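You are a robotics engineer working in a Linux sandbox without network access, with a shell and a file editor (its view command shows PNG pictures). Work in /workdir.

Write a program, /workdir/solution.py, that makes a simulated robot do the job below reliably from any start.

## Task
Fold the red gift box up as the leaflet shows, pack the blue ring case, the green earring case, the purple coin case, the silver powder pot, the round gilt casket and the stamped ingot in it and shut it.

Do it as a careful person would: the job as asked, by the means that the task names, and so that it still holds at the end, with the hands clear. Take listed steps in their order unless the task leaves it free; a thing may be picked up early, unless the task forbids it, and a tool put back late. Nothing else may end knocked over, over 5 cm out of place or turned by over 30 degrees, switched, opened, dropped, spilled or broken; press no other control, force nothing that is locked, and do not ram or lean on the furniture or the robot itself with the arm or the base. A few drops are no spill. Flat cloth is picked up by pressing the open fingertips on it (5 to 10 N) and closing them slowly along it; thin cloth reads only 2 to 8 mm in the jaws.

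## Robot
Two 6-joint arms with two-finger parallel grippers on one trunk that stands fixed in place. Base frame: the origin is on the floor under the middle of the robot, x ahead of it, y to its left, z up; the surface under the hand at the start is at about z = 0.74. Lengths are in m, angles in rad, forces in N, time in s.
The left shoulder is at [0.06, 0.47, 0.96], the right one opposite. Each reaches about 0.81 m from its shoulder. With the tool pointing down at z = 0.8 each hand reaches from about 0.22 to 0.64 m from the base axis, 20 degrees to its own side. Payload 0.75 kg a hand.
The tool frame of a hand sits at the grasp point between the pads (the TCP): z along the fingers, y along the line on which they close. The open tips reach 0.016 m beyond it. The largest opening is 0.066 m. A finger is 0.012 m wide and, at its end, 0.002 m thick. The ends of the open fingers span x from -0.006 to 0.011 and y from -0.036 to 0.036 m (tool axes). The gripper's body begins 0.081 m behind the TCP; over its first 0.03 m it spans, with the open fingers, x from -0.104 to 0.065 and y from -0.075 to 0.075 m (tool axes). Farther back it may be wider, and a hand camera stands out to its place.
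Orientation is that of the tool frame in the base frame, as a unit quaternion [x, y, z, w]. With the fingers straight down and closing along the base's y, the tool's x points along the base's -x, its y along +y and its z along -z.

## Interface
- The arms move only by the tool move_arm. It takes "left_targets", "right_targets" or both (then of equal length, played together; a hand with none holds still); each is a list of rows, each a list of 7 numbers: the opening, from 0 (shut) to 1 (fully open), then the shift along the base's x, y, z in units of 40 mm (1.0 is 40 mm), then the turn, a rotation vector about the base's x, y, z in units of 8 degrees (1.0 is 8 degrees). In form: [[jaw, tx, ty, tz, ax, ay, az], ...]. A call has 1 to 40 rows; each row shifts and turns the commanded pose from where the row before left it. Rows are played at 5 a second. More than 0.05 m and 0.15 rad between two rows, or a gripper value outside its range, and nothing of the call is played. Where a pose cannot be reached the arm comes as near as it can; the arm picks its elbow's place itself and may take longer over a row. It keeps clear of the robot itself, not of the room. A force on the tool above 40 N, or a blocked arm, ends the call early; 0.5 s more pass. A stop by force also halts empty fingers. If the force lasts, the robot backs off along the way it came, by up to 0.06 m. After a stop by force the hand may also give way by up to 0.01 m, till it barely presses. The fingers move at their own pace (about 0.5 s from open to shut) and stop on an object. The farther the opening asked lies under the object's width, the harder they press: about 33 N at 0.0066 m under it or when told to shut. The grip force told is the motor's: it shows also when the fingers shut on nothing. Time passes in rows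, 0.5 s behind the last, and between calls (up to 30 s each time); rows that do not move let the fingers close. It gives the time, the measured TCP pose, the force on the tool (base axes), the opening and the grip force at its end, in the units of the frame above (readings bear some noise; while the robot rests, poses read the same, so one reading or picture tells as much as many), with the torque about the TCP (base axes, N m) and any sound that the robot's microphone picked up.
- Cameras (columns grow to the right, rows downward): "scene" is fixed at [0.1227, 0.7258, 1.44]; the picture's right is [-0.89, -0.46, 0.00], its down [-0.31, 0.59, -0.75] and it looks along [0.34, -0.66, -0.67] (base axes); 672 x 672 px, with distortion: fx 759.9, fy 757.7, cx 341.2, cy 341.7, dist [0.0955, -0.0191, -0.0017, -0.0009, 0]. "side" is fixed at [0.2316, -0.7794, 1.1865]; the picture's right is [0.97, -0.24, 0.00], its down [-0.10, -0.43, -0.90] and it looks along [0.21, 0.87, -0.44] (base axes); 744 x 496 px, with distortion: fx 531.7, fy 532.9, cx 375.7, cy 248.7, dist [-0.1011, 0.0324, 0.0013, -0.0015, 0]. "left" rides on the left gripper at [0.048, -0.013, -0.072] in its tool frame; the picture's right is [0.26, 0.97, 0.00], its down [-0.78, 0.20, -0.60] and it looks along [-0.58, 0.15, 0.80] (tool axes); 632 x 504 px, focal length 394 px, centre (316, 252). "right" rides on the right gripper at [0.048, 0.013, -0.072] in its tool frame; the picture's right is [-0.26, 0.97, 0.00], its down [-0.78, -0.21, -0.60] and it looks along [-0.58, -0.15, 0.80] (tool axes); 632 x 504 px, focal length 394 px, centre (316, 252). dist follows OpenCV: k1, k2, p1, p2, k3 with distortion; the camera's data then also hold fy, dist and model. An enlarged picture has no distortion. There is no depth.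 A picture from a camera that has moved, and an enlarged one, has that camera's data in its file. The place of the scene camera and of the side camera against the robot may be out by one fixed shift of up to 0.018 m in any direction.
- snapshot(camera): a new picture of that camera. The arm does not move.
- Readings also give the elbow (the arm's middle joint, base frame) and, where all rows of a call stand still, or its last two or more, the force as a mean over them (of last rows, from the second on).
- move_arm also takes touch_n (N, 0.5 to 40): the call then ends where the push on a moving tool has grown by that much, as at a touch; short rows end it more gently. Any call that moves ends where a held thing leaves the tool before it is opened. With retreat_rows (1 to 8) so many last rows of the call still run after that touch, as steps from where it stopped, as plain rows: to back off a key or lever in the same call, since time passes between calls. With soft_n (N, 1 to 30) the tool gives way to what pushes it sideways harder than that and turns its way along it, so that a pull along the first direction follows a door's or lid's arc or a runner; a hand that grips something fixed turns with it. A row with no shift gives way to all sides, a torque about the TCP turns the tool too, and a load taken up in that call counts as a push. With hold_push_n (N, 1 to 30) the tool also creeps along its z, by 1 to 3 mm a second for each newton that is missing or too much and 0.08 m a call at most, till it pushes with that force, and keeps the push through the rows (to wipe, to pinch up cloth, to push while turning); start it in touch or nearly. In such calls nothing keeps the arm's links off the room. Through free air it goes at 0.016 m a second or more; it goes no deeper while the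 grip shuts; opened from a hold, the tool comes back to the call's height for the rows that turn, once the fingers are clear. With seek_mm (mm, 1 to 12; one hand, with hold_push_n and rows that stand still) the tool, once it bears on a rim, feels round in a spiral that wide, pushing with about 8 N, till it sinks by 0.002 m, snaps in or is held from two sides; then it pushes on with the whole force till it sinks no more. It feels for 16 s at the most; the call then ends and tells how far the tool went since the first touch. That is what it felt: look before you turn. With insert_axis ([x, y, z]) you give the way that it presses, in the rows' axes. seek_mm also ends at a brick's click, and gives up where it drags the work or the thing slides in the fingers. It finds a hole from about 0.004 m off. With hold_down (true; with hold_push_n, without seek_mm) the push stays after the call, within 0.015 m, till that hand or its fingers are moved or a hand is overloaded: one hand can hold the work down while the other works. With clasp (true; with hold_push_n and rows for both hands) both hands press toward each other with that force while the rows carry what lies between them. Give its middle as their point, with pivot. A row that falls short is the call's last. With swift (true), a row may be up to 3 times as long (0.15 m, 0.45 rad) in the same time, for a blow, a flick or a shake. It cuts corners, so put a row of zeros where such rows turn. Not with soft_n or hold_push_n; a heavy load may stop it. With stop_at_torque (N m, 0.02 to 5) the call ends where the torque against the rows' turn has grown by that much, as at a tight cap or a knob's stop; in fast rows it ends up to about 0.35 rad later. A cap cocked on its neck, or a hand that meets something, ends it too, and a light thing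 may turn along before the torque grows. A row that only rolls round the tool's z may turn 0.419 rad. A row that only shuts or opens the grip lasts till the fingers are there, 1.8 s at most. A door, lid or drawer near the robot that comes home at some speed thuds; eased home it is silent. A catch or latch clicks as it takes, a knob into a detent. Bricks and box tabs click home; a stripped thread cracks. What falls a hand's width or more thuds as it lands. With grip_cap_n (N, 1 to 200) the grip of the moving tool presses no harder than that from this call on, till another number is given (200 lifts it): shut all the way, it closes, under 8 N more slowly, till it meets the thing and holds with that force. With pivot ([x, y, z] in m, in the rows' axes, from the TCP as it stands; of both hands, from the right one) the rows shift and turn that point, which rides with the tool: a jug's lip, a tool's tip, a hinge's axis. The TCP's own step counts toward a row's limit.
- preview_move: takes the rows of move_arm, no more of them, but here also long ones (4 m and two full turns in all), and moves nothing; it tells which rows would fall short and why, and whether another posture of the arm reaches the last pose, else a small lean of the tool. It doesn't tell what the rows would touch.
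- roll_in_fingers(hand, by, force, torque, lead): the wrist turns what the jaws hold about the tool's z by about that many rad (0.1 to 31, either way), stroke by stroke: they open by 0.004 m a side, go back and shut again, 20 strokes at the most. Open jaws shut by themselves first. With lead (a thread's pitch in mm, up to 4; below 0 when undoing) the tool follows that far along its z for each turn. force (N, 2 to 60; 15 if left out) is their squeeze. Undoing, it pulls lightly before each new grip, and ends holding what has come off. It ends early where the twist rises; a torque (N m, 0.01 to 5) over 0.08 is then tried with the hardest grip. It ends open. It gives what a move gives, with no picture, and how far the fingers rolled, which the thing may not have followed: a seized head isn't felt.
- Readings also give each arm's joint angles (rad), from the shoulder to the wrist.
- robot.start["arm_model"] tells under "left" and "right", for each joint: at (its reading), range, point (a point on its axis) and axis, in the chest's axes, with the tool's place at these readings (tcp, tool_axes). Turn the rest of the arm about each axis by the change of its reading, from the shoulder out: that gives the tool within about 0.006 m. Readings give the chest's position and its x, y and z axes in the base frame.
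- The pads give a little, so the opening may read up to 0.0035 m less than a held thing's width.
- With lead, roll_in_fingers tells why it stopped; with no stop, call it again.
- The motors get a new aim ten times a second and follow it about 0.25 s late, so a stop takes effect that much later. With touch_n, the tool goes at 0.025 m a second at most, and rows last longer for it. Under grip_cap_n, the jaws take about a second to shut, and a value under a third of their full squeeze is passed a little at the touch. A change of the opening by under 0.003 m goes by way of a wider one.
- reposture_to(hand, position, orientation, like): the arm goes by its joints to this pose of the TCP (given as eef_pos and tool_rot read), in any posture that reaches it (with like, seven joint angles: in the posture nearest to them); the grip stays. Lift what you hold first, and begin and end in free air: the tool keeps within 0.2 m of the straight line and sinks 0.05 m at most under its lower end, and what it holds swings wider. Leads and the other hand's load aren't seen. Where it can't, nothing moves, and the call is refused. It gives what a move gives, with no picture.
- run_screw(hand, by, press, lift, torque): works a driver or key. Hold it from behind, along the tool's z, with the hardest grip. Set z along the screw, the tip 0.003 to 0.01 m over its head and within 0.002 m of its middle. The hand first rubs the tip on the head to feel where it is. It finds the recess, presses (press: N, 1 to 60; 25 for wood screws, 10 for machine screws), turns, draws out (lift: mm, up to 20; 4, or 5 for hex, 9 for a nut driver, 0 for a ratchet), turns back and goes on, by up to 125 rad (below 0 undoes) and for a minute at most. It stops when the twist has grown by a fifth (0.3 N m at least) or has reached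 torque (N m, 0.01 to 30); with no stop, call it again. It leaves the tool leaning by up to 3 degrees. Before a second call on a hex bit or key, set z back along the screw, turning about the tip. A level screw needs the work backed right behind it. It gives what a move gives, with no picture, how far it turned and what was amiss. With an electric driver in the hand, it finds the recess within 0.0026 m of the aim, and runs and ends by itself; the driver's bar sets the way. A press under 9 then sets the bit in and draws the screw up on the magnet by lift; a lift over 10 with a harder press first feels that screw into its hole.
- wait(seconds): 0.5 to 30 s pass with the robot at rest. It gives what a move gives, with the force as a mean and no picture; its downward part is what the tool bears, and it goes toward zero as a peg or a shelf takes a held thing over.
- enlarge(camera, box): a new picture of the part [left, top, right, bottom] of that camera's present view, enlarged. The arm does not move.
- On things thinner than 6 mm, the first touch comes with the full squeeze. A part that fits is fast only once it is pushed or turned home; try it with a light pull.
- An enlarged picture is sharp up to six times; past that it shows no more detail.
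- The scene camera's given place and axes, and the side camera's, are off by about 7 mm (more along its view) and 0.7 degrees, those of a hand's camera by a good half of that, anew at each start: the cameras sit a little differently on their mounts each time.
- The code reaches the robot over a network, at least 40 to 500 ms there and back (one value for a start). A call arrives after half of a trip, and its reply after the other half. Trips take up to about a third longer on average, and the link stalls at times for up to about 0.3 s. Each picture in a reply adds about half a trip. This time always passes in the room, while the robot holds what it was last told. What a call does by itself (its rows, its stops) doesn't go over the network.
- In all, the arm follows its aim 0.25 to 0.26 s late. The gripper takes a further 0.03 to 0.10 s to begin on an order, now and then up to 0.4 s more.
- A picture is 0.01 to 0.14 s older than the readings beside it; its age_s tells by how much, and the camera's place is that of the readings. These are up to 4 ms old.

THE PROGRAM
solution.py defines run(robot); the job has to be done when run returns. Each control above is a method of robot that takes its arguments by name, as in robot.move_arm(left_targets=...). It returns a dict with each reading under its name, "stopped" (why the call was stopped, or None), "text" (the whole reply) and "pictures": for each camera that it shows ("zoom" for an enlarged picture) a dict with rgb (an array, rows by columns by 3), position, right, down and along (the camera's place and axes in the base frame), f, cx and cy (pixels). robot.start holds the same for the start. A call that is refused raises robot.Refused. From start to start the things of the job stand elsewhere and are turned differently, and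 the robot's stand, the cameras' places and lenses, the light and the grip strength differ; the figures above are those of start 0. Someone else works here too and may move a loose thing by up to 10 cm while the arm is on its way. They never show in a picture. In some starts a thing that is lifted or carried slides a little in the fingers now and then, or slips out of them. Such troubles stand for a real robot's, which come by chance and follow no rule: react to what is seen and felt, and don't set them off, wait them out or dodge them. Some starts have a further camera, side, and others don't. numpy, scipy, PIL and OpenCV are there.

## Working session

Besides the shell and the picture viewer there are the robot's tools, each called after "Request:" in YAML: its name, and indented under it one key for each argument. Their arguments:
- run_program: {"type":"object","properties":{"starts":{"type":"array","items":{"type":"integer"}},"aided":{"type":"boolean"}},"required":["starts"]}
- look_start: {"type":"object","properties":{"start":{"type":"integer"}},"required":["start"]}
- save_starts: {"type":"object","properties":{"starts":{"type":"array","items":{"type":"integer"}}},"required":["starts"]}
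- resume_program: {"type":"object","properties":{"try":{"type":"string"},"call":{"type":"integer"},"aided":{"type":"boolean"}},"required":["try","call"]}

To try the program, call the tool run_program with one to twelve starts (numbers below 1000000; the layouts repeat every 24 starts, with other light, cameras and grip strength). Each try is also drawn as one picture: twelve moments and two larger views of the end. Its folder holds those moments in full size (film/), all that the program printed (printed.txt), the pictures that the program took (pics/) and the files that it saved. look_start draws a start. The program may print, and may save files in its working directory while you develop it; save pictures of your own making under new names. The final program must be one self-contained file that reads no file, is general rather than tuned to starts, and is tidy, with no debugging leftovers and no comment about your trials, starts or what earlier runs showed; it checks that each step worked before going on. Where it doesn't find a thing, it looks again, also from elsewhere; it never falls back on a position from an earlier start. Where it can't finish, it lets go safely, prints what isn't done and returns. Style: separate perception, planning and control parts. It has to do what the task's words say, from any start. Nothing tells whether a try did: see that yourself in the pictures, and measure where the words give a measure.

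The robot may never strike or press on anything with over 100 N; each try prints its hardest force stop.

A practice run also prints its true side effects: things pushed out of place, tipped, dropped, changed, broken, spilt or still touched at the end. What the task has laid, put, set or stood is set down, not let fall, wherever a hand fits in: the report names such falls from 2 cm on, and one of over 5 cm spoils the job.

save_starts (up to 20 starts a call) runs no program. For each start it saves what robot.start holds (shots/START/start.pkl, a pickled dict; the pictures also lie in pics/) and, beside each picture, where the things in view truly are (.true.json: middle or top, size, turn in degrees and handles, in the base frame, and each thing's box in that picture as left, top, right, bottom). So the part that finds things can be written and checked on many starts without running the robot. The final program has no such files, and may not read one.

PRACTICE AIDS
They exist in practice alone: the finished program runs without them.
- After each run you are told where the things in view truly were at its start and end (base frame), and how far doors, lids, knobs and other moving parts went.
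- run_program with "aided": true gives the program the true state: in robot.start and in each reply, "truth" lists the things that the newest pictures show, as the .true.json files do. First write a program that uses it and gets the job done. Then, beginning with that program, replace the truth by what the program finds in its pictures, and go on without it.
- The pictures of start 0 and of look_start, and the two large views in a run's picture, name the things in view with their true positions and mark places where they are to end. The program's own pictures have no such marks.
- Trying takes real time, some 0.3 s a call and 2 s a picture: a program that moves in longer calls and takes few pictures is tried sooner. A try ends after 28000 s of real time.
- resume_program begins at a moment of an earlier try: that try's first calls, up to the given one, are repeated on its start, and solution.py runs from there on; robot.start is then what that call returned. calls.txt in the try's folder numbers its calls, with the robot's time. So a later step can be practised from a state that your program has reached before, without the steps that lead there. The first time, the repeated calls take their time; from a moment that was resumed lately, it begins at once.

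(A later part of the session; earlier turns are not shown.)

```bash
cd /workdir && cat fin/1_models.py fin/2_perception.py
```

```text
"""Folds the red gift box, packs the six small things into it and shuts it.

The file has five parts: models (arms, card, things), perception, planning, control and the job.
Base-frame lengths are in metres. Places on the card are in millimetres in the box frame: its origin is under
the middle of the box's floor, X runs along the front wall, away from the robot, and Y runs toward the lid.
Hinge angles and tool tilts are in degrees.
"""
import re
from collections import namedtuple
from contextlib import suppress
from functools import partial

import cv2
import numpy as np
from scipy.spatial.transform import Rotation

TABLE = 0.74
UP = np.array([0.0, 0.0, 1.0])


class Failed(Exception):
    """A step of the job could not be done."""


# ======================================================================================================================
# Models
# ======================================================================================================================

def unit(v):
    return np.asarray(v, float) / np.linalg.norm(v)


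def turn(vector):
    return Rotation.from_rotvec(vector).as_matrix()


def rotvec(matrix):
    return Rotation.from_matrix(matrix).as_rotvec()


def rot_y(angle):
    c, s = np.cos(angle), np.sin(angle)
    return np.array([[c, 0, s], [0, 1, 0], [-s, 0, c]])


def rot_z(angle):
    c, s = np.cos(angle), np.sin(angle)
    return np.array([[c, -s, 0], [s, c, 0], [0, 0, 1]])


def heading(degrees):
    """The unit vector of the plane at this angle."""
    return np.array([np.cos(np.radians(degrees)), np.sin(np.radians(degrees))])


def frame(z, y):
    """The axes that have this z and, as nearly as can be, this y."""
    z = unit(z)
    y = unit(y - z * np.dot(y, z))
    return np.stack([np.cross(y, z), y, z], 1)


def aim(azimuth, pitch, roll=0):
    """Tool axes that point toward the azimuth, pitched down and rolled."""
    level, (run, drop) = heading(azimuth), heading(pitch)
    return frame([*level * run, -drop], [-level[1], level[0], 0]) @ rot_z(np.radians(roll))


def plane_grid(xs, ys, z):
    x, y = np.meshgrid(xs, ys, indexing='ij')
    return np.stack([x, y, np.full_like(x, z)], -1)


# ---- The arms

SIDE = {'left': 1, 'right': -1}
UPPER_ARM, FOREARM, WRIST_TO_TCP, ELBOW_KINK = 0.3059, 0.3001, 0.1999, 0.1948
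JOINT_LOW = np.array([-3.054, -1.815, 0.035, -3.054, -1.832, -3.054])
JOINT_HIGH = np.array([3.054, 1.221, 3.106, 3.054, 2.199, 3.054])
STIFFNESS = np.array([80.0, 265.0, 290.0, 66.0, 150.0, 14.0])  # N m per rad
DEADBAND = np.array([2.5, 11.7, 8.0, 3.5, 3.5, 3.5]) / 1000  # rad by which friction lets a joint trail
WIDE = 66.0  # the largest opening, mm
TIP = np.array([0.0031, 0.0, 0.016])  # the point between the fingertips, tool frame
FINGER = np.array([[8.07, 1.78, 16], [8.07, 0, 16], [-1.79, 0, 16], [13.32, 13.15, -10], [-10.98, 2.46, -10],
                   [-1.79, 1.78, 16], [24, 35, -60], [24, 0, -60], [-30, 4, -60], [-30, 28, -60]]) / 1000
BODY = np.array([[x, y, z] for x in (-0.104, 0.065) for y in (-0.075, 0.075) for z in (-0.081, -0.111)])


def shoulder(hand):
    return np.array([0.06, 0.47 * SIDE[hand], 0.9598])


def chain(hand, q):
    """The TCP's place and axes, and each joint's place and axis."""
    side, root = SIDE[hand], shoulder(hand)
    waist = rot_z(-side * q[0])
    elbow = root + (waist @ rot_y(q[1] + ELBOW_KINK))[:, 2] * UPPER_ARM
    forearm = waist @ rot_y(q[1] + q[2])
    wrist = elbow + forearm[:, 2] * FOREARM
    rolled = forearm @ rot_z(-side * q[3])
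    tool = rolled @ rot_y(q[4]) @ rot_z(-side * q[5])
    places = np.array([root, root, elbow, wrist, wrist, wrist])
    axes = np.array([-side * UP, waist[:, 1], waist[:, 1], -side * forearm[:, 2], rolled[:, 1], -side * tool[:, 2]])
    return wrist + tool[:, 2] * WRIST_TO_TCP, tool, places, axes


def forward(hand, q):
    return chain(hand, q)[:2]


def inverse(hand, place, axes):
    """The elbow-up joint angles for a pose of the TCP, or None if it is too far."""
    side = SIDE[hand]
    wrist = place - axes[:, 2] * WRIST_TO_TCP - shoulder(hand)
    span = np.linalg.norm(wrist)
    if span > UPPER_ARM + FOREARM - 0.0005:
        return None
    waist = -side * np.arctan2(wrist[1], wrist[0])
    slope = np.arctan2(np.hypot(wrist[0], wrist[1]), wrist[2])
    upper = slope - np.arccos((UPPER_ARM ** 2 + span ** 2 - FOREARM ** 2) / (2 * UPPER_ARM * span)) - ELBOW_KINK
    fore = slope + np.arccos((FOREARM ** 2 + span ** 2 - UPPER_ARM ** 2) / (2 * FOREARM * span))
    rest = (rot_z(-side * waist) @ rot_y(fore)).T @ axes
    return np.array([waist, upper, fore - upper, -side * np.arctan2(rest[1, 2], rest[0, 2]),
                     np.arccos(np.clip(rest[2, 2], -1, 1)), -side * np.arctan2(rest[2, 1], -rest[2, 0])])


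def jacobian(hand, q):
    tcp, _, places, axes = chain(hand, q)
    return np.vstack([np.cross(axes, tcp - places).T, axes.T])


def sag(hand, q):
    """How far the arm's own weight turns each joint."""
    _, tool, places, axes = chain(hand, q)
    links = [((places[1] + places[2]) / 2, 2, 0.8), ((places[2] + places[3]) / 2, 3, 0.75),
             (places[3] + tool[:, 2] * 0.09, 6, 0.75)]
    torque = np.zeros(6)
    for middle, joints, mass in links:
        torque[:joints] -= np.cross(axes, middle - places)[:joints, 2] * 9.81 * mass
    return torque * [0, 0.0027, 0.0026, 0.02, 0.012, 0]


def finger_points(side, opening):
    """The corners of one finger in the tool frame, for an opening in mm."""
    return FINGER * [1, side, 1] + [0, side * opening / 2000, 0]


def arm_balls(hand, q):
    """Balls (middle, radius) that hold the gripper and the forearm."""
    tcp, tool, places, _ = chain(hand, q)
    gripper = [(tcp - tool[:, 2] * back, size) for back, size in ((0, 0.065), (0.05, 0.09), (0.12, 0.15))]
    return gripper + [(place, 0.08) for place in np.linspace(places[3], places[2], 5)]


# ---- The card

THICK = 3.0
Panel = namedtuple('Panel', 'parent hinge axis outlines')


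def rectangle(x0, x1, y0, y1):
    return [(x0, y0), (x1, y0), (x1, y1), (x0, y1)]


def make_panels():
    """The blank's panels, each after the one that it hangs on. Names ending in + are far, in - near."""
    floor = [rectangle(-96.6, 96.6, -61, 69), rectangle(-96.6, 96.6, -69, -65), rectangle(-96.6, -71.5, -65, -61),
             rectangle(-35, 35, -65, -61), rectangle(71.5, 96.6, -65, -61)]
    inner = [[(-91, -169), (91, -169), (93, -123), (-93, -123)], rectangle(37, 70, -172, -169),
             rectangle(-70, -37, -172, -169)]
    panels = {
        'floor': Panel(None, (0, 0), (1, 0), floor),
        'front': Panel('floor', (0, -69), (-1, 0), [rectangle(-98.1, 98.1, -117.5, -69)]),
        'top': Panel('front', (0, -116), (-1, 0), [rectangle(-93, 93, -123, -116)]),
        'inner': Panel('top', (0, -123), (-1, 0), inner),
        'back': Panel('floor', (0, 69), (1, 0), [rectangle(-96.5, 96.5, 69, 117.1)]),
        'lid': Panel('back', (0, 116), (1, 0), [rectangle(-92.8, 92.8, 116, 245)]),
        'flap': Panel('lid', (0, 244), (1, 0), [[(-87, 244), (87, 244), (75, 282.5), (-75, 282.5)]]),
    }
    for sign, end in ((1, '+'), (-1, '-')):
        def mirrored(*outline):
            return [[(sign * x, y) for x, y in outline][::sign]]

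        side = 'side' + end
        panels[side] = Panel('floor', (sign * 96.6, 0), (0, -sign), mirrored(*rectangle(96.6, 143, -67.2, 67.2)))
        panels['front ear' + end] = Panel(side, (0, -66), (-1, 0), mirrored(
            (99.6, -126), (131, -126), (141, -106), (141, -66), (99.6, -66)))
        panels['back ear' + end] = Panel(side, (0, 66), (1, 0), mirrored(
            (99.6, 66), (141, 66), (141, 101), (131, 120), (99.6, 120)))
        panels['wing' + end] = Panel('lid', (sign * 92, 0), (0, -sign), mirrored(
            (92, 122.6), (100, 124), (110, 131.3), (119.6, 144.3), (130.5, 165.3), (130.5, 222.3), (92, 237.6)))
    return panels


PANELS = make_panels()
NAMES = list(PANELS)
HINGES = NAMES[1:]


def panel_poses(angles):
    """Each panel's turn and shift (m) in the box frame."""
    poses = {'floor': (np.eye(3), np.zeros(3))}
    for name in HINGES:
        panel = PANELS[name]
        bend = turn(np.radians(angles.get(name, 0.0)) * np.array([*panel.axis, 0.0]))
        pivot = np.array([*panel.hinge, THICK / 2]) / 1000
        axes, shift = poses[panel.parent]
        poses[name] = (axes @ bend, shift + axes @ (pivot - bend @ pivot))
    return poses


def panel_outlines(angles):
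    """The panels' outlines (m) in the box frame."""
    return [np.c_[outline, np.full(len(outline), THICK)] / 1000 @ axes.T + shift
            for name, (axes, shift) in panel_poses(angles).items() for outline in PANELS[name].outlines]


def carried_by(hinges):
    """The panels that turn with these hinges."""
    names = list(hinges)
    for name in HINGES:
        if PANELS[name].parent in names and name not in names:
            names.append(name)
    return names


def is_fold(name, ends):
    """Whether the edge of a panel between these two ends (mm) is a fold, not a cut."""
    folds = [panel for other, panel in PANELS.items() if panel.parent and name in (other, panel.parent)]
    return any(np.abs((ends - panel.hinge) @ panel.axis[::-1]).max() < 2 for panel in folds)


def make_solids():
    """The panels as convex slabs, and marks along their edges (panel, place, tangent)."""
    slabs, marks = [], []
    for index, name in enumerate(NAMES):
        for outline in PANELS[name].outlines:
            starts = np.array(outline, float)
            ends = np.roll(starts, -1, 0)
            tangents = (ends - starts) / np.linalg.norm(ends - starts, axis=1)[:, None]
            normals = np.c_[tangents[:, 1], -tangents[:, 0], np.zeros(len(starts))]
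            offsets = np.r_[THICK, 0, np.sum(normals[:, :2] * starts, 1)] / 1000
            red = np.array([True, True] + [is_fold(name, np.array(edge)) for edge in zip(starts, ends)])
            slabs.append((index, np.vstack([UP, -UP, normals]), offsets, red))
            for start, end, tangent in zip(starts, ends, tangents):
                count = max(1, int(np.linalg.norm(end - start) / 4))
                marks += [[index, *(start + (end - start) * (k + 0.5) / count) / 1000, z / 1000, *tangent, 0]
                          for k in range(count) for z in (0, THICK)]
    return slabs, np.array(marks)


SLABS, MARKS = make_solids()


def place_marks(poses, chosen):
    """The places and tangents of the chosen marks in the box frame."""
    panel = MARKS[chosen, 0].astype(int)
    axes = np.array([poses[name][0] for name in NAMES])[panel]
    shifts = np.array([poses[name][1] for name in NAMES])[panel]
    return np.einsum('nij,nj->ni', axes, MARKS[chosen, 1:4]) + shifts, np.einsum('nij,nj->ni', axes, MARKS[chosen, 4:])


def cast(poses, eye, rays):
    """For rays in the box frame: the range, the panel that is hit (-1 for none) and whether it is red there."""
    nearest, panel, red = np.full(len(rays), np.inf), np.full(len(rays), -1), np.zeros(len(rays), bool)
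    for index, normals, offsets, printed in SLABS:
        axes, shift = poses[NAMES[index]]
        normals = normals @ axes.T
        slopes = rays @ normals.T
        slopes[np.abs(slopes) < 1e-12] = 1e-12
        ranges = (offsets + normals @ (shift - eye)) / slopes
        entries = np.where(slopes < 0, ranges, -np.inf)
        entry, leave = entries.max(1), np.where(slopes > 0, ranges, np.inf).min(1)
        hit = (entry < leave) & (entry > 0) & (entry < nearest)
        nearest[hit], panel[hit], red[hit] = entry[hit], index, printed[entries[hit].argmax(1)]
    return nearest, panel, red


def rest_after(bend):
    """The angle to which a crease springs back after it was bent this far."""
    return 0.6 * max(0.0, bend - 13)


# ---- The things to pack. A tint is (log red/green, log blue/green), less that of the table's wood.

Kind = namedtuple('Kind', 'length width height round tint')
ITEMS = {
    'blue ring case': Kind(38, 38, 20, False, (-0.33, 0.85)),
    'green earring case': Kind(46, 32, 18, False, (-0.80, -0.10)),
    'purple coin case': Kind(40, 40, 16, False, (0.40, 1.00)),
    'silver powder pot': Kind(40, 40, 20, True, (-0.08, 0.15)),
    'round gilt casket': Kind(37, 37, 20, True, (0.11, -0.69)),
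    'stamped ingot': Kind(50, 24, 16, False, (-0.08, 0.15)),
}


def footprint(kind, yaw, margin=0.0):
    """The corners (m) of a thing's outline about its middle, grown by a margin in mm."""
    if kind.round:
        return heading(np.arange(0, 360, 15)).T * (kind.length / 2 + margin) / 1000
    half = np.array([kind.length, kind.width]) / 2 + margin
    return np.array([[1, 1], [-1, 1], [-1, -1], [1, -1]]) * half / 1000 @ rot_z(yaw)[:2, :2].T


def radius(kind):
    return np.linalg.norm(footprint(kind, 0)[0])


# ======================================================================================================================
# Perception
# ======================================================================================================================

def grown(mask, size):
    return cv2.dilate(mask.astype(np.uint8), np.ones((size, size), np.uint8)) > 0


def filled(shape, outlines):
    """A mask of the convex hulls of these outlines, given as (column, row)."""
    mask = np.zeros(shape, np.float32)
    for points in outlines:
        cv2.fillConvexPoly(mask, cv2.convexHull(np.round(np.clip(points, -4000, 4000) * 16).astype(np.int32)), 1, shift=4)
    return mask


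class View:
    """One picture and its lens. A camera pose is (axes, place); the axes' columns are right, down and along."""

    def __init__(self, picture):
        self.rgb = np.asarray(picture['rgb'])
        self.focal = np.array([picture['f'], picture.get('fy') or picture['f']], float)
        self.centre = np.array([picture['cx'], picture['cy']]) - 0.5
        axes = np.stack([picture['right'], picture['down'], picture['along']], 1)
        self.camera = Rotation.from_matrix(axes).as_matrix(), np.array(picture['position'], float)
        if picture.get('dist') is not None:
            self.rgb = cv2.undistort(self.rgb, self.lens(), np.asarray(picture['dist'], float))
        smooth = cv2.GaussianBlur(self.rgb.astype(np.float32), (0, 0), 0.6)
        r, g, b = np.moveaxis(smooth, 2, 0)
        self.redness = r - 1.25 * np.maximum(g, b)
        self.red = (self.redness > 0.14 * r) & (r > 35) & (g < 1.45 * b + 12)
        self.dark = (smooth.max(2) < 105) & (r < 1.35 * g + 4)
        self.blind = grown(~grown(~self.dark, 9), 17)

    def lens(self, step=1):
        (fx, fy), (cx, cy) = self.focal / step, self.centre / step
        return np.array([[fx, 0, cx], [0, fy, cy], [0, 0, 1]])

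    def pixels(self, points, camera):
        local = (np.asarray(points) - camera[1]) @ camera[0]
        return local[..., :2] / np.maximum(local[..., 2:], 1e-3) * self.focal + self.centre

    def rays(self, pixels, camera):
        rays = np.insert((pixels - self.centre) / self.focal, 2, 1, axis=-1) @ camera[0].T
        return rays / np.linalg.norm(rays, axis=-1, keepdims=True)
< truncated lines 354-610 >
...p(HINGES, self.x[self.FOLDS]))

    def at(self, x, y, z=0.0):
        """A place of the box frame (mm) in the base frame."""
        return np.r_[self.box[:2], TABLE] + self.way(x, y, z) / 1000

    def way(self, x, y, z=0.0):
        """A direction of the box frame in the base frame."""
        return rot_z(self.box[2]) @ [x, y, z]

    def tool(self, hand, q, x=None):
        arm = (self.x if x is None else x)[self.ARM[hand]]
        place, axes = forward(hand, q + arm[:6])
        return place + arm[12:], axes

    def tips(self, hand, q):
        place, axes = self.tool(hand, q)
        return place + axes @ TIP, axes

    def joints(self, hand, tips, axes):
        """The joint readings at which the fingertips have this pose, or None if they cannot have it."""
        arm = self.x[self.ARM[hand]]
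        q = inverse(hand, tips - axes @ TIP - arm[12:], axes)
        return None if q is None or np.any((q - arm[:6] < JOINT_LOW) | (q - arm[:6] > JOINT_HIGH)) else q - arm[:6]

    def mount(self, hand, x=None):
        """The hand camera's pose in the tool frame."""
        arm, side = (self.x if x is None else x)[self.ARM[hand]], SIDE[hand]
        axes = frame([-0.5766, 0.1527 * side, 0.8026], np.array([-0.7758, 0.2056 * side, -0.5965]))
        return axes @ turn(arm[6:9]), np.array([0.048, -0.013 * side, -0.072]) + arm[9:12]

    def camera(self, hand, q, x=None):
        (place, axes), (mount_axes, mount_place) = self.tool(hand, q, x), self.mount(hand, x)
        return axes @ mount_axes, place + axes @ mount_place

    def expect(self, hinge, angle, spread):
        """Forgets what was known of a hinge and takes this guess."""
        k = 33 + HINGES.index(hinge)
        self.x[k], self.cov[k, :], self.cov[:, k] = angle, 0, 0
        self.cov[k, k] = spread ** 2

    def disturb(self, shift, yaw, to=None):
        """Allows for the box having moved by about so much, from where it was or from a new guess."""
        if to is not None:
            self.x[self.BOX] = to
        self.cov[self.FOLDS, self.FOLDS] += np.diag(np.where(np.abs(self.x[self.FOLDS]) > 3, 0.5, 0.15) * yaw) ** 2
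        self.cov[self.BOX, self.BOX] += np.diag([shift, shift, np.radians(yaw)]) ** 2
        self.doubt = np.hypot(self.doubt, [shift, np.radians(yaw)])

    def _predict(self, measure, noise, x):
        values = measure(x)
        slopes = np.stack([(measure(x + step) - values) * 1e6 for step in np.eye(len(x)) * 1e-6], 1)
        return values, slopes, slopes @ self.cov @ slopes.T + np.diag(noise) ** 2

    def _correct(self, measure, noise, prior, posterior):
        """Takes in what a fit has learnt about the measured values: the step from its prior to its posterior."""
        gained = np.linalg.inv(posterior[1]) - np.linalg.inv(prior[1])
        pull, x = np.linalg.solve(posterior[1], posterior[0] - prior[0]), self.x
        for _ in range(3):
            values, slopes, spread = self._predict(measure, noise, x)
            gain = self.cov @ slopes.T @ np.linalg.inv(spread)
            narrowed = np.linalg.inv(gained + np.linalg.inv(spread))
            x = self.x + gain @ narrowed @ (pull - gained @ (values + slopes @ (self.x - x) - prior[0]))
        cov = self.cov - gain @ (spread - narrowed) @ gain.T
        self.x, self.cov = x, (cov + cov.T) / 2

    def see_fingers(self, hand, view, opening):
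        """Corrects the camera's mount by where the fingers show in its picture."""
        axes, place = self.mount(hand)
        noise = [0.001] * 3 + [0.0002] * 3

        def measure(x):
            other_axes, other_place = self.mount(hand, x)
            return np.r_[rotvec(axes.T @ other_axes), other_place]

        def match(values, reach):
            misfit = match_fingers(view, (axes @ turn(values[:3]), values[3:]), opening, reach)
            return lambda v: misfit((axes @ turn(v[:3]), v[3:]))

        mean, _, spread = self._predict(measure, noise, self.x)
        if hand in self.fingers_seen:
            fit = robust_fit(match, mean, spread, mean, (6, 3, 2))
        else:
            start = mean + np.r_[0, 0, 0, finger_shift(view, (axes, place), opening)]
            fit = robust_fit(match, mean, spread, start, (9, 6, 4, 3, 2))
        if np.sum(np.abs(match(fit[0], 2)(fit[0])) < 1.2) >= 30:
            self._correct(measure, noise, (mean, spread), fit)
            self.fingers_seen.add(hand)

    def relative(self, hand, q, x):
        """The hand camera's pose in the box frame."""
        (axes, place), (box_x, box_y, yaw) = self.camera(hand, q, x), x[self.BOX]
        return rot_z(-yaw) @ axes, rot_z(-yaw) @ (place - [box_x, box_y, TABLE])

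    def see_box(self, hand, q, view, options=None):
        """Corrects the estimate by a picture of the box and tells whether the picture bears it out.

        Options are guesses at the angles of the hinges that have just been worked, to choose among.
        """
        play = np.arange(self.ARM[hand].stop - 3, self.ARM[hand].stop)
        self.cov[play, play] += min(1.0, np.linalg.norm(q - self.posture.get(hand, q))) * 0.0007 ** 2
        self.posture[hand] = q
        camera = self.relative(hand, q, self.x)
        noise = [0.003] * 3 + [0.0006] * 3 + [0.03] * len(HINGES)

        def joined(other, angles):
            return np.r_[rotvec(camera[0].T @ other[0]), other[1], [angles[name] for name in HINGES]]

        def split(values):
            return (camera[0] @ turn(values[:3]), values[3:6]), dict(zip(HINGES, values[6:]))

        def measure(x):
            return joined(self.relative(hand, q, x), dict(zip(HINGES, x[self.FOLDS])))

        def match(values, reach):
            misfit = match_card(view, *split(values), reach)
            return lambda v: misfit(*split(v))

        mean, _, spread = self._predict(measure, noise, self.x)
        starts = [(mean, (14, 9, 6, 4, 3, 2))]
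        if self.box_seen[hand] < 3:
            turned = camera[0] @ turn(coarse_turn(view, camera, self.angles)), camera[1]
            starts.append((joined(turned, self.angles), (24, 16, 12, 9, 6, 4, 3, 2)))
        elif options or self.doubt[0] > 0.002:
            found = search_card(view, camera, self.angles, options or [{}], *np.maximum([0.006, 0.03], 3 * self.doubt))
            starts = [(joined(*guess), (10, 6, 3, 2)) for guess in found]
        fits = [robust_fit(match, mean, spread, start, reaches) for start, reaches in starts]
        fit = max(fits, key=lambda f: np.dot(support(view, *split(f[0])), [1, -0.5]))
        if not borne_out(view, *split(fit[0]), carried_by(options[0]) if options else None):
            return False
        self._correct(measure, noise, (mean, spread), fit)
        self.doubt = np.zeros(2)
        self.box_seen[hand] += 1
        return True


def borne_out(view, camera, angles, watched):
    """Whether the picture shows the box so, and the watched panels in particular."""
    hits, sought = support(view, camera, angles)
    lacking, spare = mismatch(view, camera, angles)
    if hits < max(20, 0.55 * sought + 6) or lacking > 0.3 or spare > 0.14:
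        return False
    hits, sought = support(view, camera, angles, watched or NAMES)
    return hits >= max(8, 0.55 * sought)


# ---- The table and the things on it

Sighting = namedtuple('Sighting', 'name at yaw quality')


class TableView:
    """A picture's colours as tints against the wood of the table."""

    def __init__(self, view, camera):
        self.view, self.camera = view, camera
        logs = np.log(cv2.GaussianBlur(view.rgb.astype(np.float32), (0, 0), 0.8) + 4)
        colour = np.dstack([logs[..., 0] - logs[..., 1], logs[..., 2] - logs[..., 1], logs[..., 1]])
        self.glare = view.rgb[..., 0] >= 253
        woody = (np.abs(colour[..., 0] - 0.12) < 0.15) & (np.abs(colour[..., 1] + 0.33) < 0.2) & ~view.blind & ~self.glare
        ground = plane_grid(np.arange(0.3, 0.75, 0.004), np.arange(-0.5, 0.55, 0.004), TABLE)
        samples, seen = view.flat(np.dstack([colour, woody]), ground, camera)
        samples = samples[seen & (samples[..., 3] > 0.99)]
        colour = colour - (np.median(samples[:, :3], 0) if len(samples) > 50 else [0.12, -0.28, 5.15])
        self.tint, self.shade = colour[..., :2], colour[..., 2]
        self.wood = (np.linalg.norm(self.tint, axis=-1) < 0.085) & (self.shade > -0.6) | self.glare & (self.tint[..., 0] < 0.2)

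    def likeness(self, kind):
        """For each pixel: 1 where it has the thing's colour, -1 where it has not, 0 where that cannot be told."""
        size = np.linalg.norm(kind.tint)
        along = self.tint @ kind.tint / size
        fits = np.abs(self.tint @ [-kind.tint[1], kind.tint[0]]) / size < 0.06 + 0.4 * along
        pale = size < 0.3
        if pale:
            fits &= (self.shade > -0.6) & (along < 0.5) & ~self.view.blind
        like = np.where(fits, np.clip(4 * along / size - 2, -1, 1), -1)
        hidden = self.view.blind & (like < 0) & (self.shade < -0.8)
        return np.where(hidden | self.glare & pale, 0, like).astype(np.float32)

    def fit(self, name, like, near, floor):
        """The best place of a thing's silhouette within 2 cm of near. The work is done on a millimetre grid."""
        kind, reach, half = ITEMS[name], 20, 45
        steps = np.arange(-reach - half, reach + half + 1) / 1000
        middle = np.r_[near, floor + kind.height / 2000]
        layers, seen = self.view.flat(np.dstack([like, self.wood | self.view.red]),
                                      plane_grid(near[0] + steps, near[1] + steps, middle[2]), self.camera)
        evidence, ground = layers[..., 0] * seen, layers[..., 1] * seen
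        eye, rise, fits = self.camera[1] - middle, kind.height * 0.00038, []
        for yaw in np.radians([0] if kind.round else np.arange(0, 90 if kind.length == kind.width else 180, 3)):
            corners = [eye[:2] + (footprint(kind, yaw, -0.9) - eye[:2]) * eye[2] / (eye[2] - z) for z in (-rise, rise)]
            shape = filled((2 * half + 1,) * 2, [np.vstack(corners)[:, ::-1] * 1000 + half])
            scores = cv2.GaussianBlur(cv2.matchTemplate(evidence, shape, cv2.TM_CCORR), (0, 0), 0.8) / shape.sum()
            fits.append((scores.max(), np.unravel_index(scores.argmax(), scores.shape), yaw, shape))
        score, (i, j), yaw, shape = max(fits, key=lambda f: f[0])
        window = np.s_[i:i + 2 * half + 1, j:j + 2 * half + 1]
        rim = cv2.dilate(shape, cv2.getStructuringElement(cv2.MORPH_ELLIPSE, (17, 17))) > shape
        spill = np.clip(evidence[window][rim], 0, 1).sum() / shape.sum()
        quality = score - spill - max(0, 0.6 - ground[window][rim].mean())
        return Sighting(name, near + (np.array([i, j]) - reach) / 1000, yaw, quality)

    def find(self, name, near=(0.53, 0.04), reach=(0.29, 0.62), floor=TABLE):
        """The likeliest sighting of a thing within reach of near, or None."""
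        kind = ITEMS[name]
        like = self.likeness(kind)
        xs, ys = (np.arange(middle - span, middle + span, 0.003) for middle, span in zip(near, reach))
        grid = plane_grid(xs, ys, floor + kind.height / 2000)
        evidence = np.prod(self.view.flat(np.clip(like, 0, 1), grid, self.camera), axis=0).astype(np.float32)
        blobs = cv2.GaussianBlur(evidence, (0, 0), 3.5) - cv2.GaussianBlur(evidence, (0, 0), 11)
        steep = np.linalg.norm(grid[..., :2] - self.camera[1][:2], axis=-1) < 1.6 * (self.camera[1][2] - TABLE)
        peaks = np.argwhere((blobs == cv2.dilate(blobs, np.ones((13, 13)))) & (blobs > 0.25) & steep)
        twins = [other for other in ITEMS if ITEMS[other].tint == kind.tint]
        found = [max((self.fit(twin, like, grid[i, j, :2], floor) for twin in twins), key=lambda s: s.quality)
                 for i, j in sorted(peaks, key=lambda peak: -blobs[tuple(peak)])[:4]]
        return max((s for s in found if s.name == name and s.quality > 0.55), key=lambda s: s.quality, default=None)

    def cover(self, name, at, floor):
        """The share of a thing's place that shows something other than red card."""
        kind = ITEMS[name]
        offsets = np.linspace(-1, 1, 9) * kind.width / 3000
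        grid = plane_grid(at[0] + offsets, at[1] + offsets, floor + kind.height / 1000)
        values, seen = self.view.flat(self.view.evidence(), grid, self.camera)
        return np.sum(seen & (values < 0)) / max(1, np.sum(seen & (values != 0)))

    def step_up(self, ground):
        """For a grid on the table's plane: how much it looks like an edge with wood beyond it, in +x."""
        colour, seen = self.view.flat(np.dstack([self.view.rgb, self.view.red]), ground, self.camera)
        logs, seen = np.log(colour[..., :3] + 8), seen & (colour[..., 3] < 0.1)
        near, far = logs[:-6], logs[6:]
        wood = (far[..., 0] - far[..., 2] > 0.12) & (far[..., 1] > np.log(75))
        return np.pad(np.clip((far - near) @ [2, 0.5, -1.5], 0, 0.6) * wood * seen[:-6] * seen[6:], ((3, 3), (0, 0)))


class Table:
    """What is known of the table: its near edge, where it is bare, and where the things to pack lie."""
    CELL = 0.005
    GRID = plane_grid(np.arange(0.2, 0.85, CELL), np.arange(-0.6, 0.65, CELL), TABLE)

    def __init__(self):
        self.items = {}
        self.votes = np.zeros(self.GRID.shape[:2])
        self.strip = plane_grid(np.arange(0.235, 0.385, 0.001), np.arange(-0.46, 0.46, 0.004), TABLE)
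        self.steps = np.zeros(len(self.strip))

    @property
    def edge(self):
        return self.strip[np.convolve(self.steps, np.ones(5), 'same').argmax(), 0, 0]

    def take(self, sight, names):
        """Takes in a picture, looking for these things."""
        self.steps += sight.step_up(self.strip).sum(1)
        wood = np.where(sight.view.blind | sight.glare, 0, np.where(sight.wood, 1, -0.5))
        self.votes += np.prod(sight.view.flat(wood, self.GRID, sight.camera), axis=0)
        for name in names:
            found = sight.find(name)
            if found is None:
                continue
            rivals = [s for s in self.items.values() if s.name == name or np.linalg.norm(s.at - found.at) < 0.025]
            if all(found.quality > s.quality for s in rivals):
                self.items = {s.name: s for s in self.items.values() if all(s is not rival for rival in rivals)}
                self.items[name] = found

    def cells(self, points):
        """The grid's (row, column) under these points."""
        cells = np.round((points[:, :2] - self.GRID[0, 0, :2]) / self.CELL).astype(int)
        return tuple(np.clip(cells, 0, np.array(self.votes.shape) - 1).T)

    def room(self):
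        """For each cell of the grid: how far the bare wood reaches round it."""
        bare = cv2.medianBlur((self.votes > 0).astype(np.uint8), 5) & (self.GRID[..., 0] > self.edge)
        return cv2.distanceTransform(bare, cv2.DIST_L2, 5) * self.CELL

    def clutter(self):
        """The cells at the back of the table where something wide stands, which may be tall."""
        return grown(~grown(self.room() > 0, 13), 15) & (self.GRID[..., 0] > 0.6)
```

```bash
cd /workdir && sed -n 45,310p fin/2_perception.py
```

```text
    def rays(self, pixels, camera):
        rays = np.insert((pixels - self.centre) / self.focal, 2, 1, axis=-1) @ camera[0].T
        return rays / np.linalg.norm(rays, axis=-1, keepdims=True)

    def grid(self, step, border=0):
        rows, columns = self.red[::step, ::step].shape
        return np.dstack(np.meshgrid(np.arange(-border, columns + border), np.arange(-border, rows + border))) * step

    def inside(self, pixels):
        return np.all((pixels > 3) & (pixels < np.array(self.red.shape[::-1]) - 4), axis=-1)

    @staticmethod
    def sample(image, pixels):
        pixels = pixels.astype(np.float32)
        return cv2.remap(image.astype(np.float32), pixels[..., 0], pixels[..., 1], cv2.INTER_LINEAR,
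                         borderMode=cv2.BORDER_REPLICATE)

    def flat(self, image, points, camera):
        """The image's values at a grid of points, and which of those are in view."""
        pixels = self.pixels(points, camera)
        return self.sample(image, pixels), self.inside(pixels) & ((points - camera[1]) @ camera[0][:, 2] > 0.02)

    def evidence(self):
        """1 where the picture is red, -1 where it is not, 0 where the robot hides the scene."""
        return np.where(self.blind, 0, np.where(self.red, 1, -1)).astype(np.float32)

    def mask_robot(self, mount, opening, camera, balls):
        """Narrows the blind part down to this hand's fingers and the dark pixels in the other arm's direction."""
        rays, other = self.rays(self.grid(1), camera), np.zeros(self.red.shape, bool)
        for middle, size in balls:
            offset = middle - camera[1]
            other |= rays @ offset > np.sqrt(max(0, offset @ offset - size ** 2))
        fingers = filled(self.red.shape, [self.pixels(finger_points(side, opening), mount) for side in (1, -1)])
        self.blind = self.blind & (other | grown(fingers, 25)) | grown(fingers, 9)


# ---- Finding the card

def find_box(shots, angles, near, reach, yaws):
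    """The pose (x, y, yaw) at which the box's silhouette best covers the red in these (view, camera) pairs."""
    step, half = 0.004, 100
    count = int(reach / step)
    offsets = np.arange(-count - half, count + half + 1) * step
    ground = plane_grid(near[0] + offsets, near[1] + offsets, TABLE + THICK / 1000)
    maps = [np.prod(view.flat(view.evidence(), ground, camera), axis=0).astype(np.float32) for view, camera in shots]
    outlines, best = panel_outlines(angles), (-np.inf, None)
    for yaw in yaws:
        score = 0
        for seen, (_, (_, place)) in zip(maps, shots):
            eye = place - [near[0], near[1], TABLE]
            rays = [outline @ rot_z(yaw).T - eye for outline in outlines]
            shadows = [eye + r * (eye[2] - THICK / 1000) / np.maximum(-r[:, 2:], 0.01) for r in rays]
            shape = filled((2 * half + 1,) * 2, [shadow[:, 1::-1] / step + half for shadow in shadows])
            score = score + cv2.matchTemplate(seen, shape, cv2.TM_CCORR)
        if score.max() > best[0]:
            cell = np.array(np.unravel_index(score.argmax(), score.shape))
            best = score.max(), np.r_[near[:2] + (cell - count) * step, yaw]
    return best[1]


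def edge_normals(view, camera, places, tangents):
    """The pixels of points on edges, the edges' normals there, and the pixels that a metre of edge takes up."""
    pixels = view.pixels(places, camera)
    along = (view.pixels(places + 1e-4 * tangents, camera) - pixels) * 1e4
    scale = np.linalg.norm(along, axis=1)
    return pixels, along[:, ::-1] * [1, -1] / (scale[:, None] + 1e-9), scale


def outline(view, camera, poses, panels=NAMES):
    """The marks that should show as a border of red, with their pixels and outward normals. Box frame."""
    marks = np.flatnonzero(np.isin(MARKS[:, 0], [NAMES.index(name) for name in panels]))
    places, tangents = place_marks(poses, marks)
    pixels, normals, scale = edge_normals(view, camera, places, tangents)
    slot = (MARKS[marks, 0] == 0) & (MARKS[marks, 2] < 0) & (np.abs(MARKS[marks, 1]) < 0.09)
    spaced = marks // 2 * 0.618 % 1 < scale / 1500
    keep = view.inside(pixels) & ((places - camera[1]) @ camera[0][:, 2] > 0.02) & spaced & ~slot
    marks, places, pixels, normals = marks[keep], places[keep], pixels[keep], normals[keep]
    probes = pixels + np.array([-1.7, -0.4, 0.4, 1.7])[:, None, None] * normals
    ranges, hit, red = (v.reshape(4, -1) for v in cast(poses, camera[1], view.rays(probes.reshape(-1, 2), camera)))
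    beyond = ranges[1:3] - np.linalg.norm(places - camera[1], axis=1)
    visible = np.any((hit[1:3] == MARKS[marks, 0]) & (np.abs(beyond) < 0.003), 0) & np.all(beyond > -0.012, 0)
    sense = np.array([1, 1, -1, -1]) @ red / 2
    keep = visible & (np.abs(sense) == 1)
    return marks[keep], pixels[keep], (normals * sense[:, None])[keep]


def find_edges(view, pixels, normals, reach, blind):
    """The offset along each normal to the nearest strong fall of redness, and whether there is one."""
    steps = np.arange(-reach - 2, reach + 2.01, 0.5)
    lines = pixels[:, None] + steps[None, :, None] * normals[:, None]
    redness = view.sample(view.redness, lines)
    fall, offsets, middles = redness[:, :-4] - redness[:, 4:], steps[2:-2], lines[:, 2:-2]
    peak = (view.sample(view.red, lines)[:, :-4] > 0.5) & view.inside(middles) & (view.sample(blind, middles) == 0)
    peak &= (fall >= np.roll(fall, 1, 1)) & (fall > np.roll(fall, -1, 1)) & (fall > 0.4 * np.maximum(redness[:, :-4], 25))
    peak[:, [0, -1]] = False
    nearest = np.where(peak, np.abs(offsets), np.inf).argmin(1).clip(1, len(offsets) - 2)
    before, at, after = (fall[np.arange(len(pixels)), nearest + k] for k in (-1, 0, 1))
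    return offsets[nearest] + np.clip((before - after) / np.minimum(before - 2 * at + after, -1e-6), -1, 1) / 4, peak.any(1)


def support(view, camera, angles, panels=NAMES):
    """How many marks of these panels lie on an edge in the picture, and how many should."""
    poses = panel_poses(angles)
    marks, pixels, normals = outline(view, camera, poses, panels)
    if len(marks) == 0:
        return 0, 0
    offsets, found = find_edges(view, pixels, normals, 4, view.blind)
    slack = np.maximum(1.3, 0.0006 * view.focal[0] / np.linalg.norm(place_marks(poses, marks)[0] - camera[1], axis=1))
    return np.sum(found & (np.abs(offsets) < slack)), np.sum(found | (view.sample(view.blind, pixels[None])[0] == 0))


def mismatch(view, camera, angles):
    """The shares of the box's red that the picture lacks and that it has to spare, of the box's area in view."""
    pixels, seen = view.grid(8), view.evidence()[::8, ::8]
    _, hit, red = (v.reshape(seen.shape) for v in cast(panel_poses(angles), camera[1], view.rays(pixels, camera).reshape(-1, 3)))
    area = max(1, np.sum((hit >= 0) & (seen != 0)))
    return np.sum(red & (seen < 0)) / area, np.sum((hit < 0) & grown(hit >= 0, 11) & (seen > 0)) / area


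def match_card(view, camera, angles, reach):
    """Pairs the card's outline with edges in the picture. Gives the misfit as a function of camera and angles."""
    marks, pixels, normals = outline(view, camera, panel_poses(angles))
    if len(marks):
        offsets, found = find_edges(view, pixels, normals, reach, view.blind)
        marks, pixels, normals = marks[found], (pixels + offsets[:, None] * normals)[found], normals[found]
    return lambda eye, folds: np.sum((view.pixels(place_marks(panel_poses(folds), marks)[0], eye) - pixels) * normals, 1)


def coarse_turn(view, camera, angles):
    """The small turn of the camera that lays the model's red best over the picture's."""
    step, border = 4, 24
    seen, pixels = view.evidence()[::step, ::step], view.grid(step, border)
    red = cast(panel_poses(angles), camera[1], view.rays(pixels, camera).reshape(-1, 3))[2]
    model = cv2.GaussianBlur(red.reshape(pixels.shape[:2]).astype(np.float32), (0, 0), 1)
    lens = view.lens(step)
    wider = lens + [[0, 0, border], [0, 0, border], [0, 0, 0]]

    def score(degrees):
        warp = wider @ turn(np.radians(degrees)) @ np.linalg.inv(lens)
        turned = cv2.warpPerspective(model, warp, seen.shape[::-1], flags=cv2.INTER_LINEAR | cv2.WARP_INVERSE_MAP)
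        return np.sum(seen * turned) - 0.3 * degrees @ degrees

    best = np.zeros(3)
    for stride in np.repeat([3.5, 1.75, 0.9, 0.45], 2):
        best = max((best + stride * (np.array(way) - 1) for way in np.ndindex(3, 3, 3)), key=score)
    return np.radians(best)


def search_card(view, camera, angles, options, shift, yaw):
    """The likeliest few (camera, angles) among shifts and turns of the box and the options for its hinges."""
    axes, eye = camera
    step = max(0.003, shift / 6)
    blur = step * view.focal[0] * max(0.3, -axes[2, 2]) / max(eye[2], 0.1) / 2
    seen = np.pad(cv2.GaussianBlur(view.evidence(), (0, 0), blur)[1:-1, 1:-1], 1)
    known = ~grown(np.pad(view.blind[1:-1, 1:-1], 1, constant_values=True), 7)
    middle = (eye - axes[:, 2] * eye[2] / min(axes[2, 2], -0.3)) * [1, 1, 0]
    shifts = np.arange(-shift, shift + 1e-6, step)
    moves = np.stack(np.meshgrid(shifts, shifts, np.linspace(-yaw, yaw, 7)), -1).reshape(-1, 3)
    turns = Rotation.from_rotvec(moves * UP).as_matrix()
    all_axes, eyes = turns @ axes, turns @ (eye - middle) + middle + moves * [1, 1, 0]

    def score(folds, panels):
        poses = panel_poses(folds)
        marks, _, normals = (v[::2] for v in outline(view, camera, poses, panels))
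        if len(marks) == 0:
            return np.zeros(len(moves))
        pixels = view.pixels(place_marks(poses, marks)[0], (all_axes, eyes[:, None]))
        contrast = view.sample(seen, pixels - 1.2 * blur * normals) - view.sample(seen, pixels + 1.2 * blur * normals)
        return np.sum(view.sample(known, pixels) * (contrast / 2 - 0.2), 1)

    moving = carried_by(options[0])
    fixed = score(angles, set(NAMES) - set(moving)) - 2 * np.sum((moves / [shift, shift, yaw]) ** 2, 1)
    totals = [fixed + score({**angles, **option}, moving) for option in options]
    chosen = []
    for k in sorted(range(len(options)), key=lambda k: -totals[k].max()):
        if len(chosen) < 3 and all(any(abs(a - options[other][h]) > 10 for h, a in options[k].items()) for other in chosen):
            chosen.append(k)
    return [((all_axes[totals[k].argmax()], eyes[totals[k].argmax()]), {**angles, **options[k]}) for k in chosen]


# ---- Finding the fingers

def finger_outline(view, mount, opening):
    """Points on the fingers' edges (tool frame), with their pixels and inward normals."""
    places, tangents, middles = [], [], []
    for side in (-1, 1):
        corners = finger_points(side, opening)
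        for start, end in corners[[[0, 3], [1, 2], [2, 4]]]:
            places += list(start + (end - start) * np.linspace(0.12, 0.88, 10)[:, None])
            tangents += [unit(end - start)] * 10
            middles += [[0.003, side * (opening / 2000 + 0.002), 0.004]] * 10
    places = np.array(places)
    pixels, normals, _ = edge_normals(view, mount, places, np.array(tangents))
    return places, pixels, normals * np.sign(np.sum((view.pixels(middles, mount) - pixels) * normals, 1))[:, None]


def match_fingers(view, mount, opening, reach):
    """Pairs the fingers' edges with edges against red. Gives the misfit as a function of the camera's mount."""
    places, pixels, normals = finger_outline(view, mount, opening)
    offsets, found = find_edges(view, pixels, normals, reach, np.zeros_like(view.blind))
    pixels = pixels + offsets[:, None] * normals
    found &= view.sample(view.blind, (pixels + 7 * normals)[None])[0] > 0
    return lambda other: np.sum((view.pixels(places[found], other) - pixels[found]) * normals[found], 1)


def finger_shift(view, mount, opening):
    """The shift of the camera that best lays the fingers on the dark parts of the picture."""
    places, _, normals = finger_outline(view, mount, opening)
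    dark = cv2.GaussianBlur(view.dark.astype(np.float32), (0, 0), 3)
    steps = np.arange(-0.012, 0.0121, 0.0015)
    shifts = np.stack(np.meshgrid(steps, steps, steps[::2]), -1).reshape(-1, 3) @ mount[0].T
    pixels = view.pixels(places - shifts[:, None], mount)
    return shifts[np.sum(view.sample(dark, pixels + 4 * normals) - view.sample(dark, pixels - 4 * normals), 1).argmax()]


# ---- The filter

def robust_fit(match, mean, spread, start, reaches):
    """Fits values with a normal prior to picture edges, pairing anew within each reach. Gives mean and covariance."""
    root = np.linalg.cholesky(spread)
    white = np.linalg.solve(root, start - mean)
    for reach in reaches:
        values = mean + root @ white
        misfit = match(values, reach)
        errors = misfit(values)
        slopes = np.stack([(misfit(values + column * 1e-3) - errors) * 1e3 for column in root.T], 1)
        change = np.zeros(len(mean))
        for _ in range(6):
            left = errors + slopes @ change
            weights = 0.25 / (1 + (left / (0.3 * reach)) ** 2) ** 2
            curvature = slopes.T @ (slopes * weights[:, None]) + np.eye(len(mean))
            change = change - np.linalg.solve(curvature, slopes.T @ (weights * left) + change + white)
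        white = white + change
    return mean + root @ white, root @ np.linalg.inv(curvature) @ root.T


class Estimate:
    """A Kalman filter over both arms' calibration, the box's pose and its hinge angles.

    An arm's calibration is six joint offsets, its camera's turn and shift, and a shift of the whole arm.
    """
    ARM = {'left': slice(0, 15), 'right': slice(15, 30)}
    BOX, FOLDS = slice(30, 33), slice(33, None)

    def __init__(self):
        arm = [0.015, 0.01, 0.01, 0.05, 0.03, 0.04] + [0.008] * 3 + [0.004] * 6
        self.x = np.zeros(33 + len(HINGES))
        self.cov = np.diag(np.r_[arm, arm, 0.015, 0.015, 0.05, [0.05] * len(HINGES)] ** 2)
        self.posture = {}
        self.fingers_seen = set()
        self.box_seen = dict.fromkeys(SIDE, 0)
        self.doubt = np.zeros(2)

    @property
    def box(self):
        return self.x[self.BOX].copy()

    @property
    def angles(self):
        return dict(zip(HINGES, self.x[self.FOLDS]))

    def at(self, x, y, z=0.0):
        """A place of the box frame (mm) in the base frame."""
        return np.r_[self.box[:2], TABLE] + self.way(x, y, z) / 1000

    def way(self, x, y, z=0.0):
```

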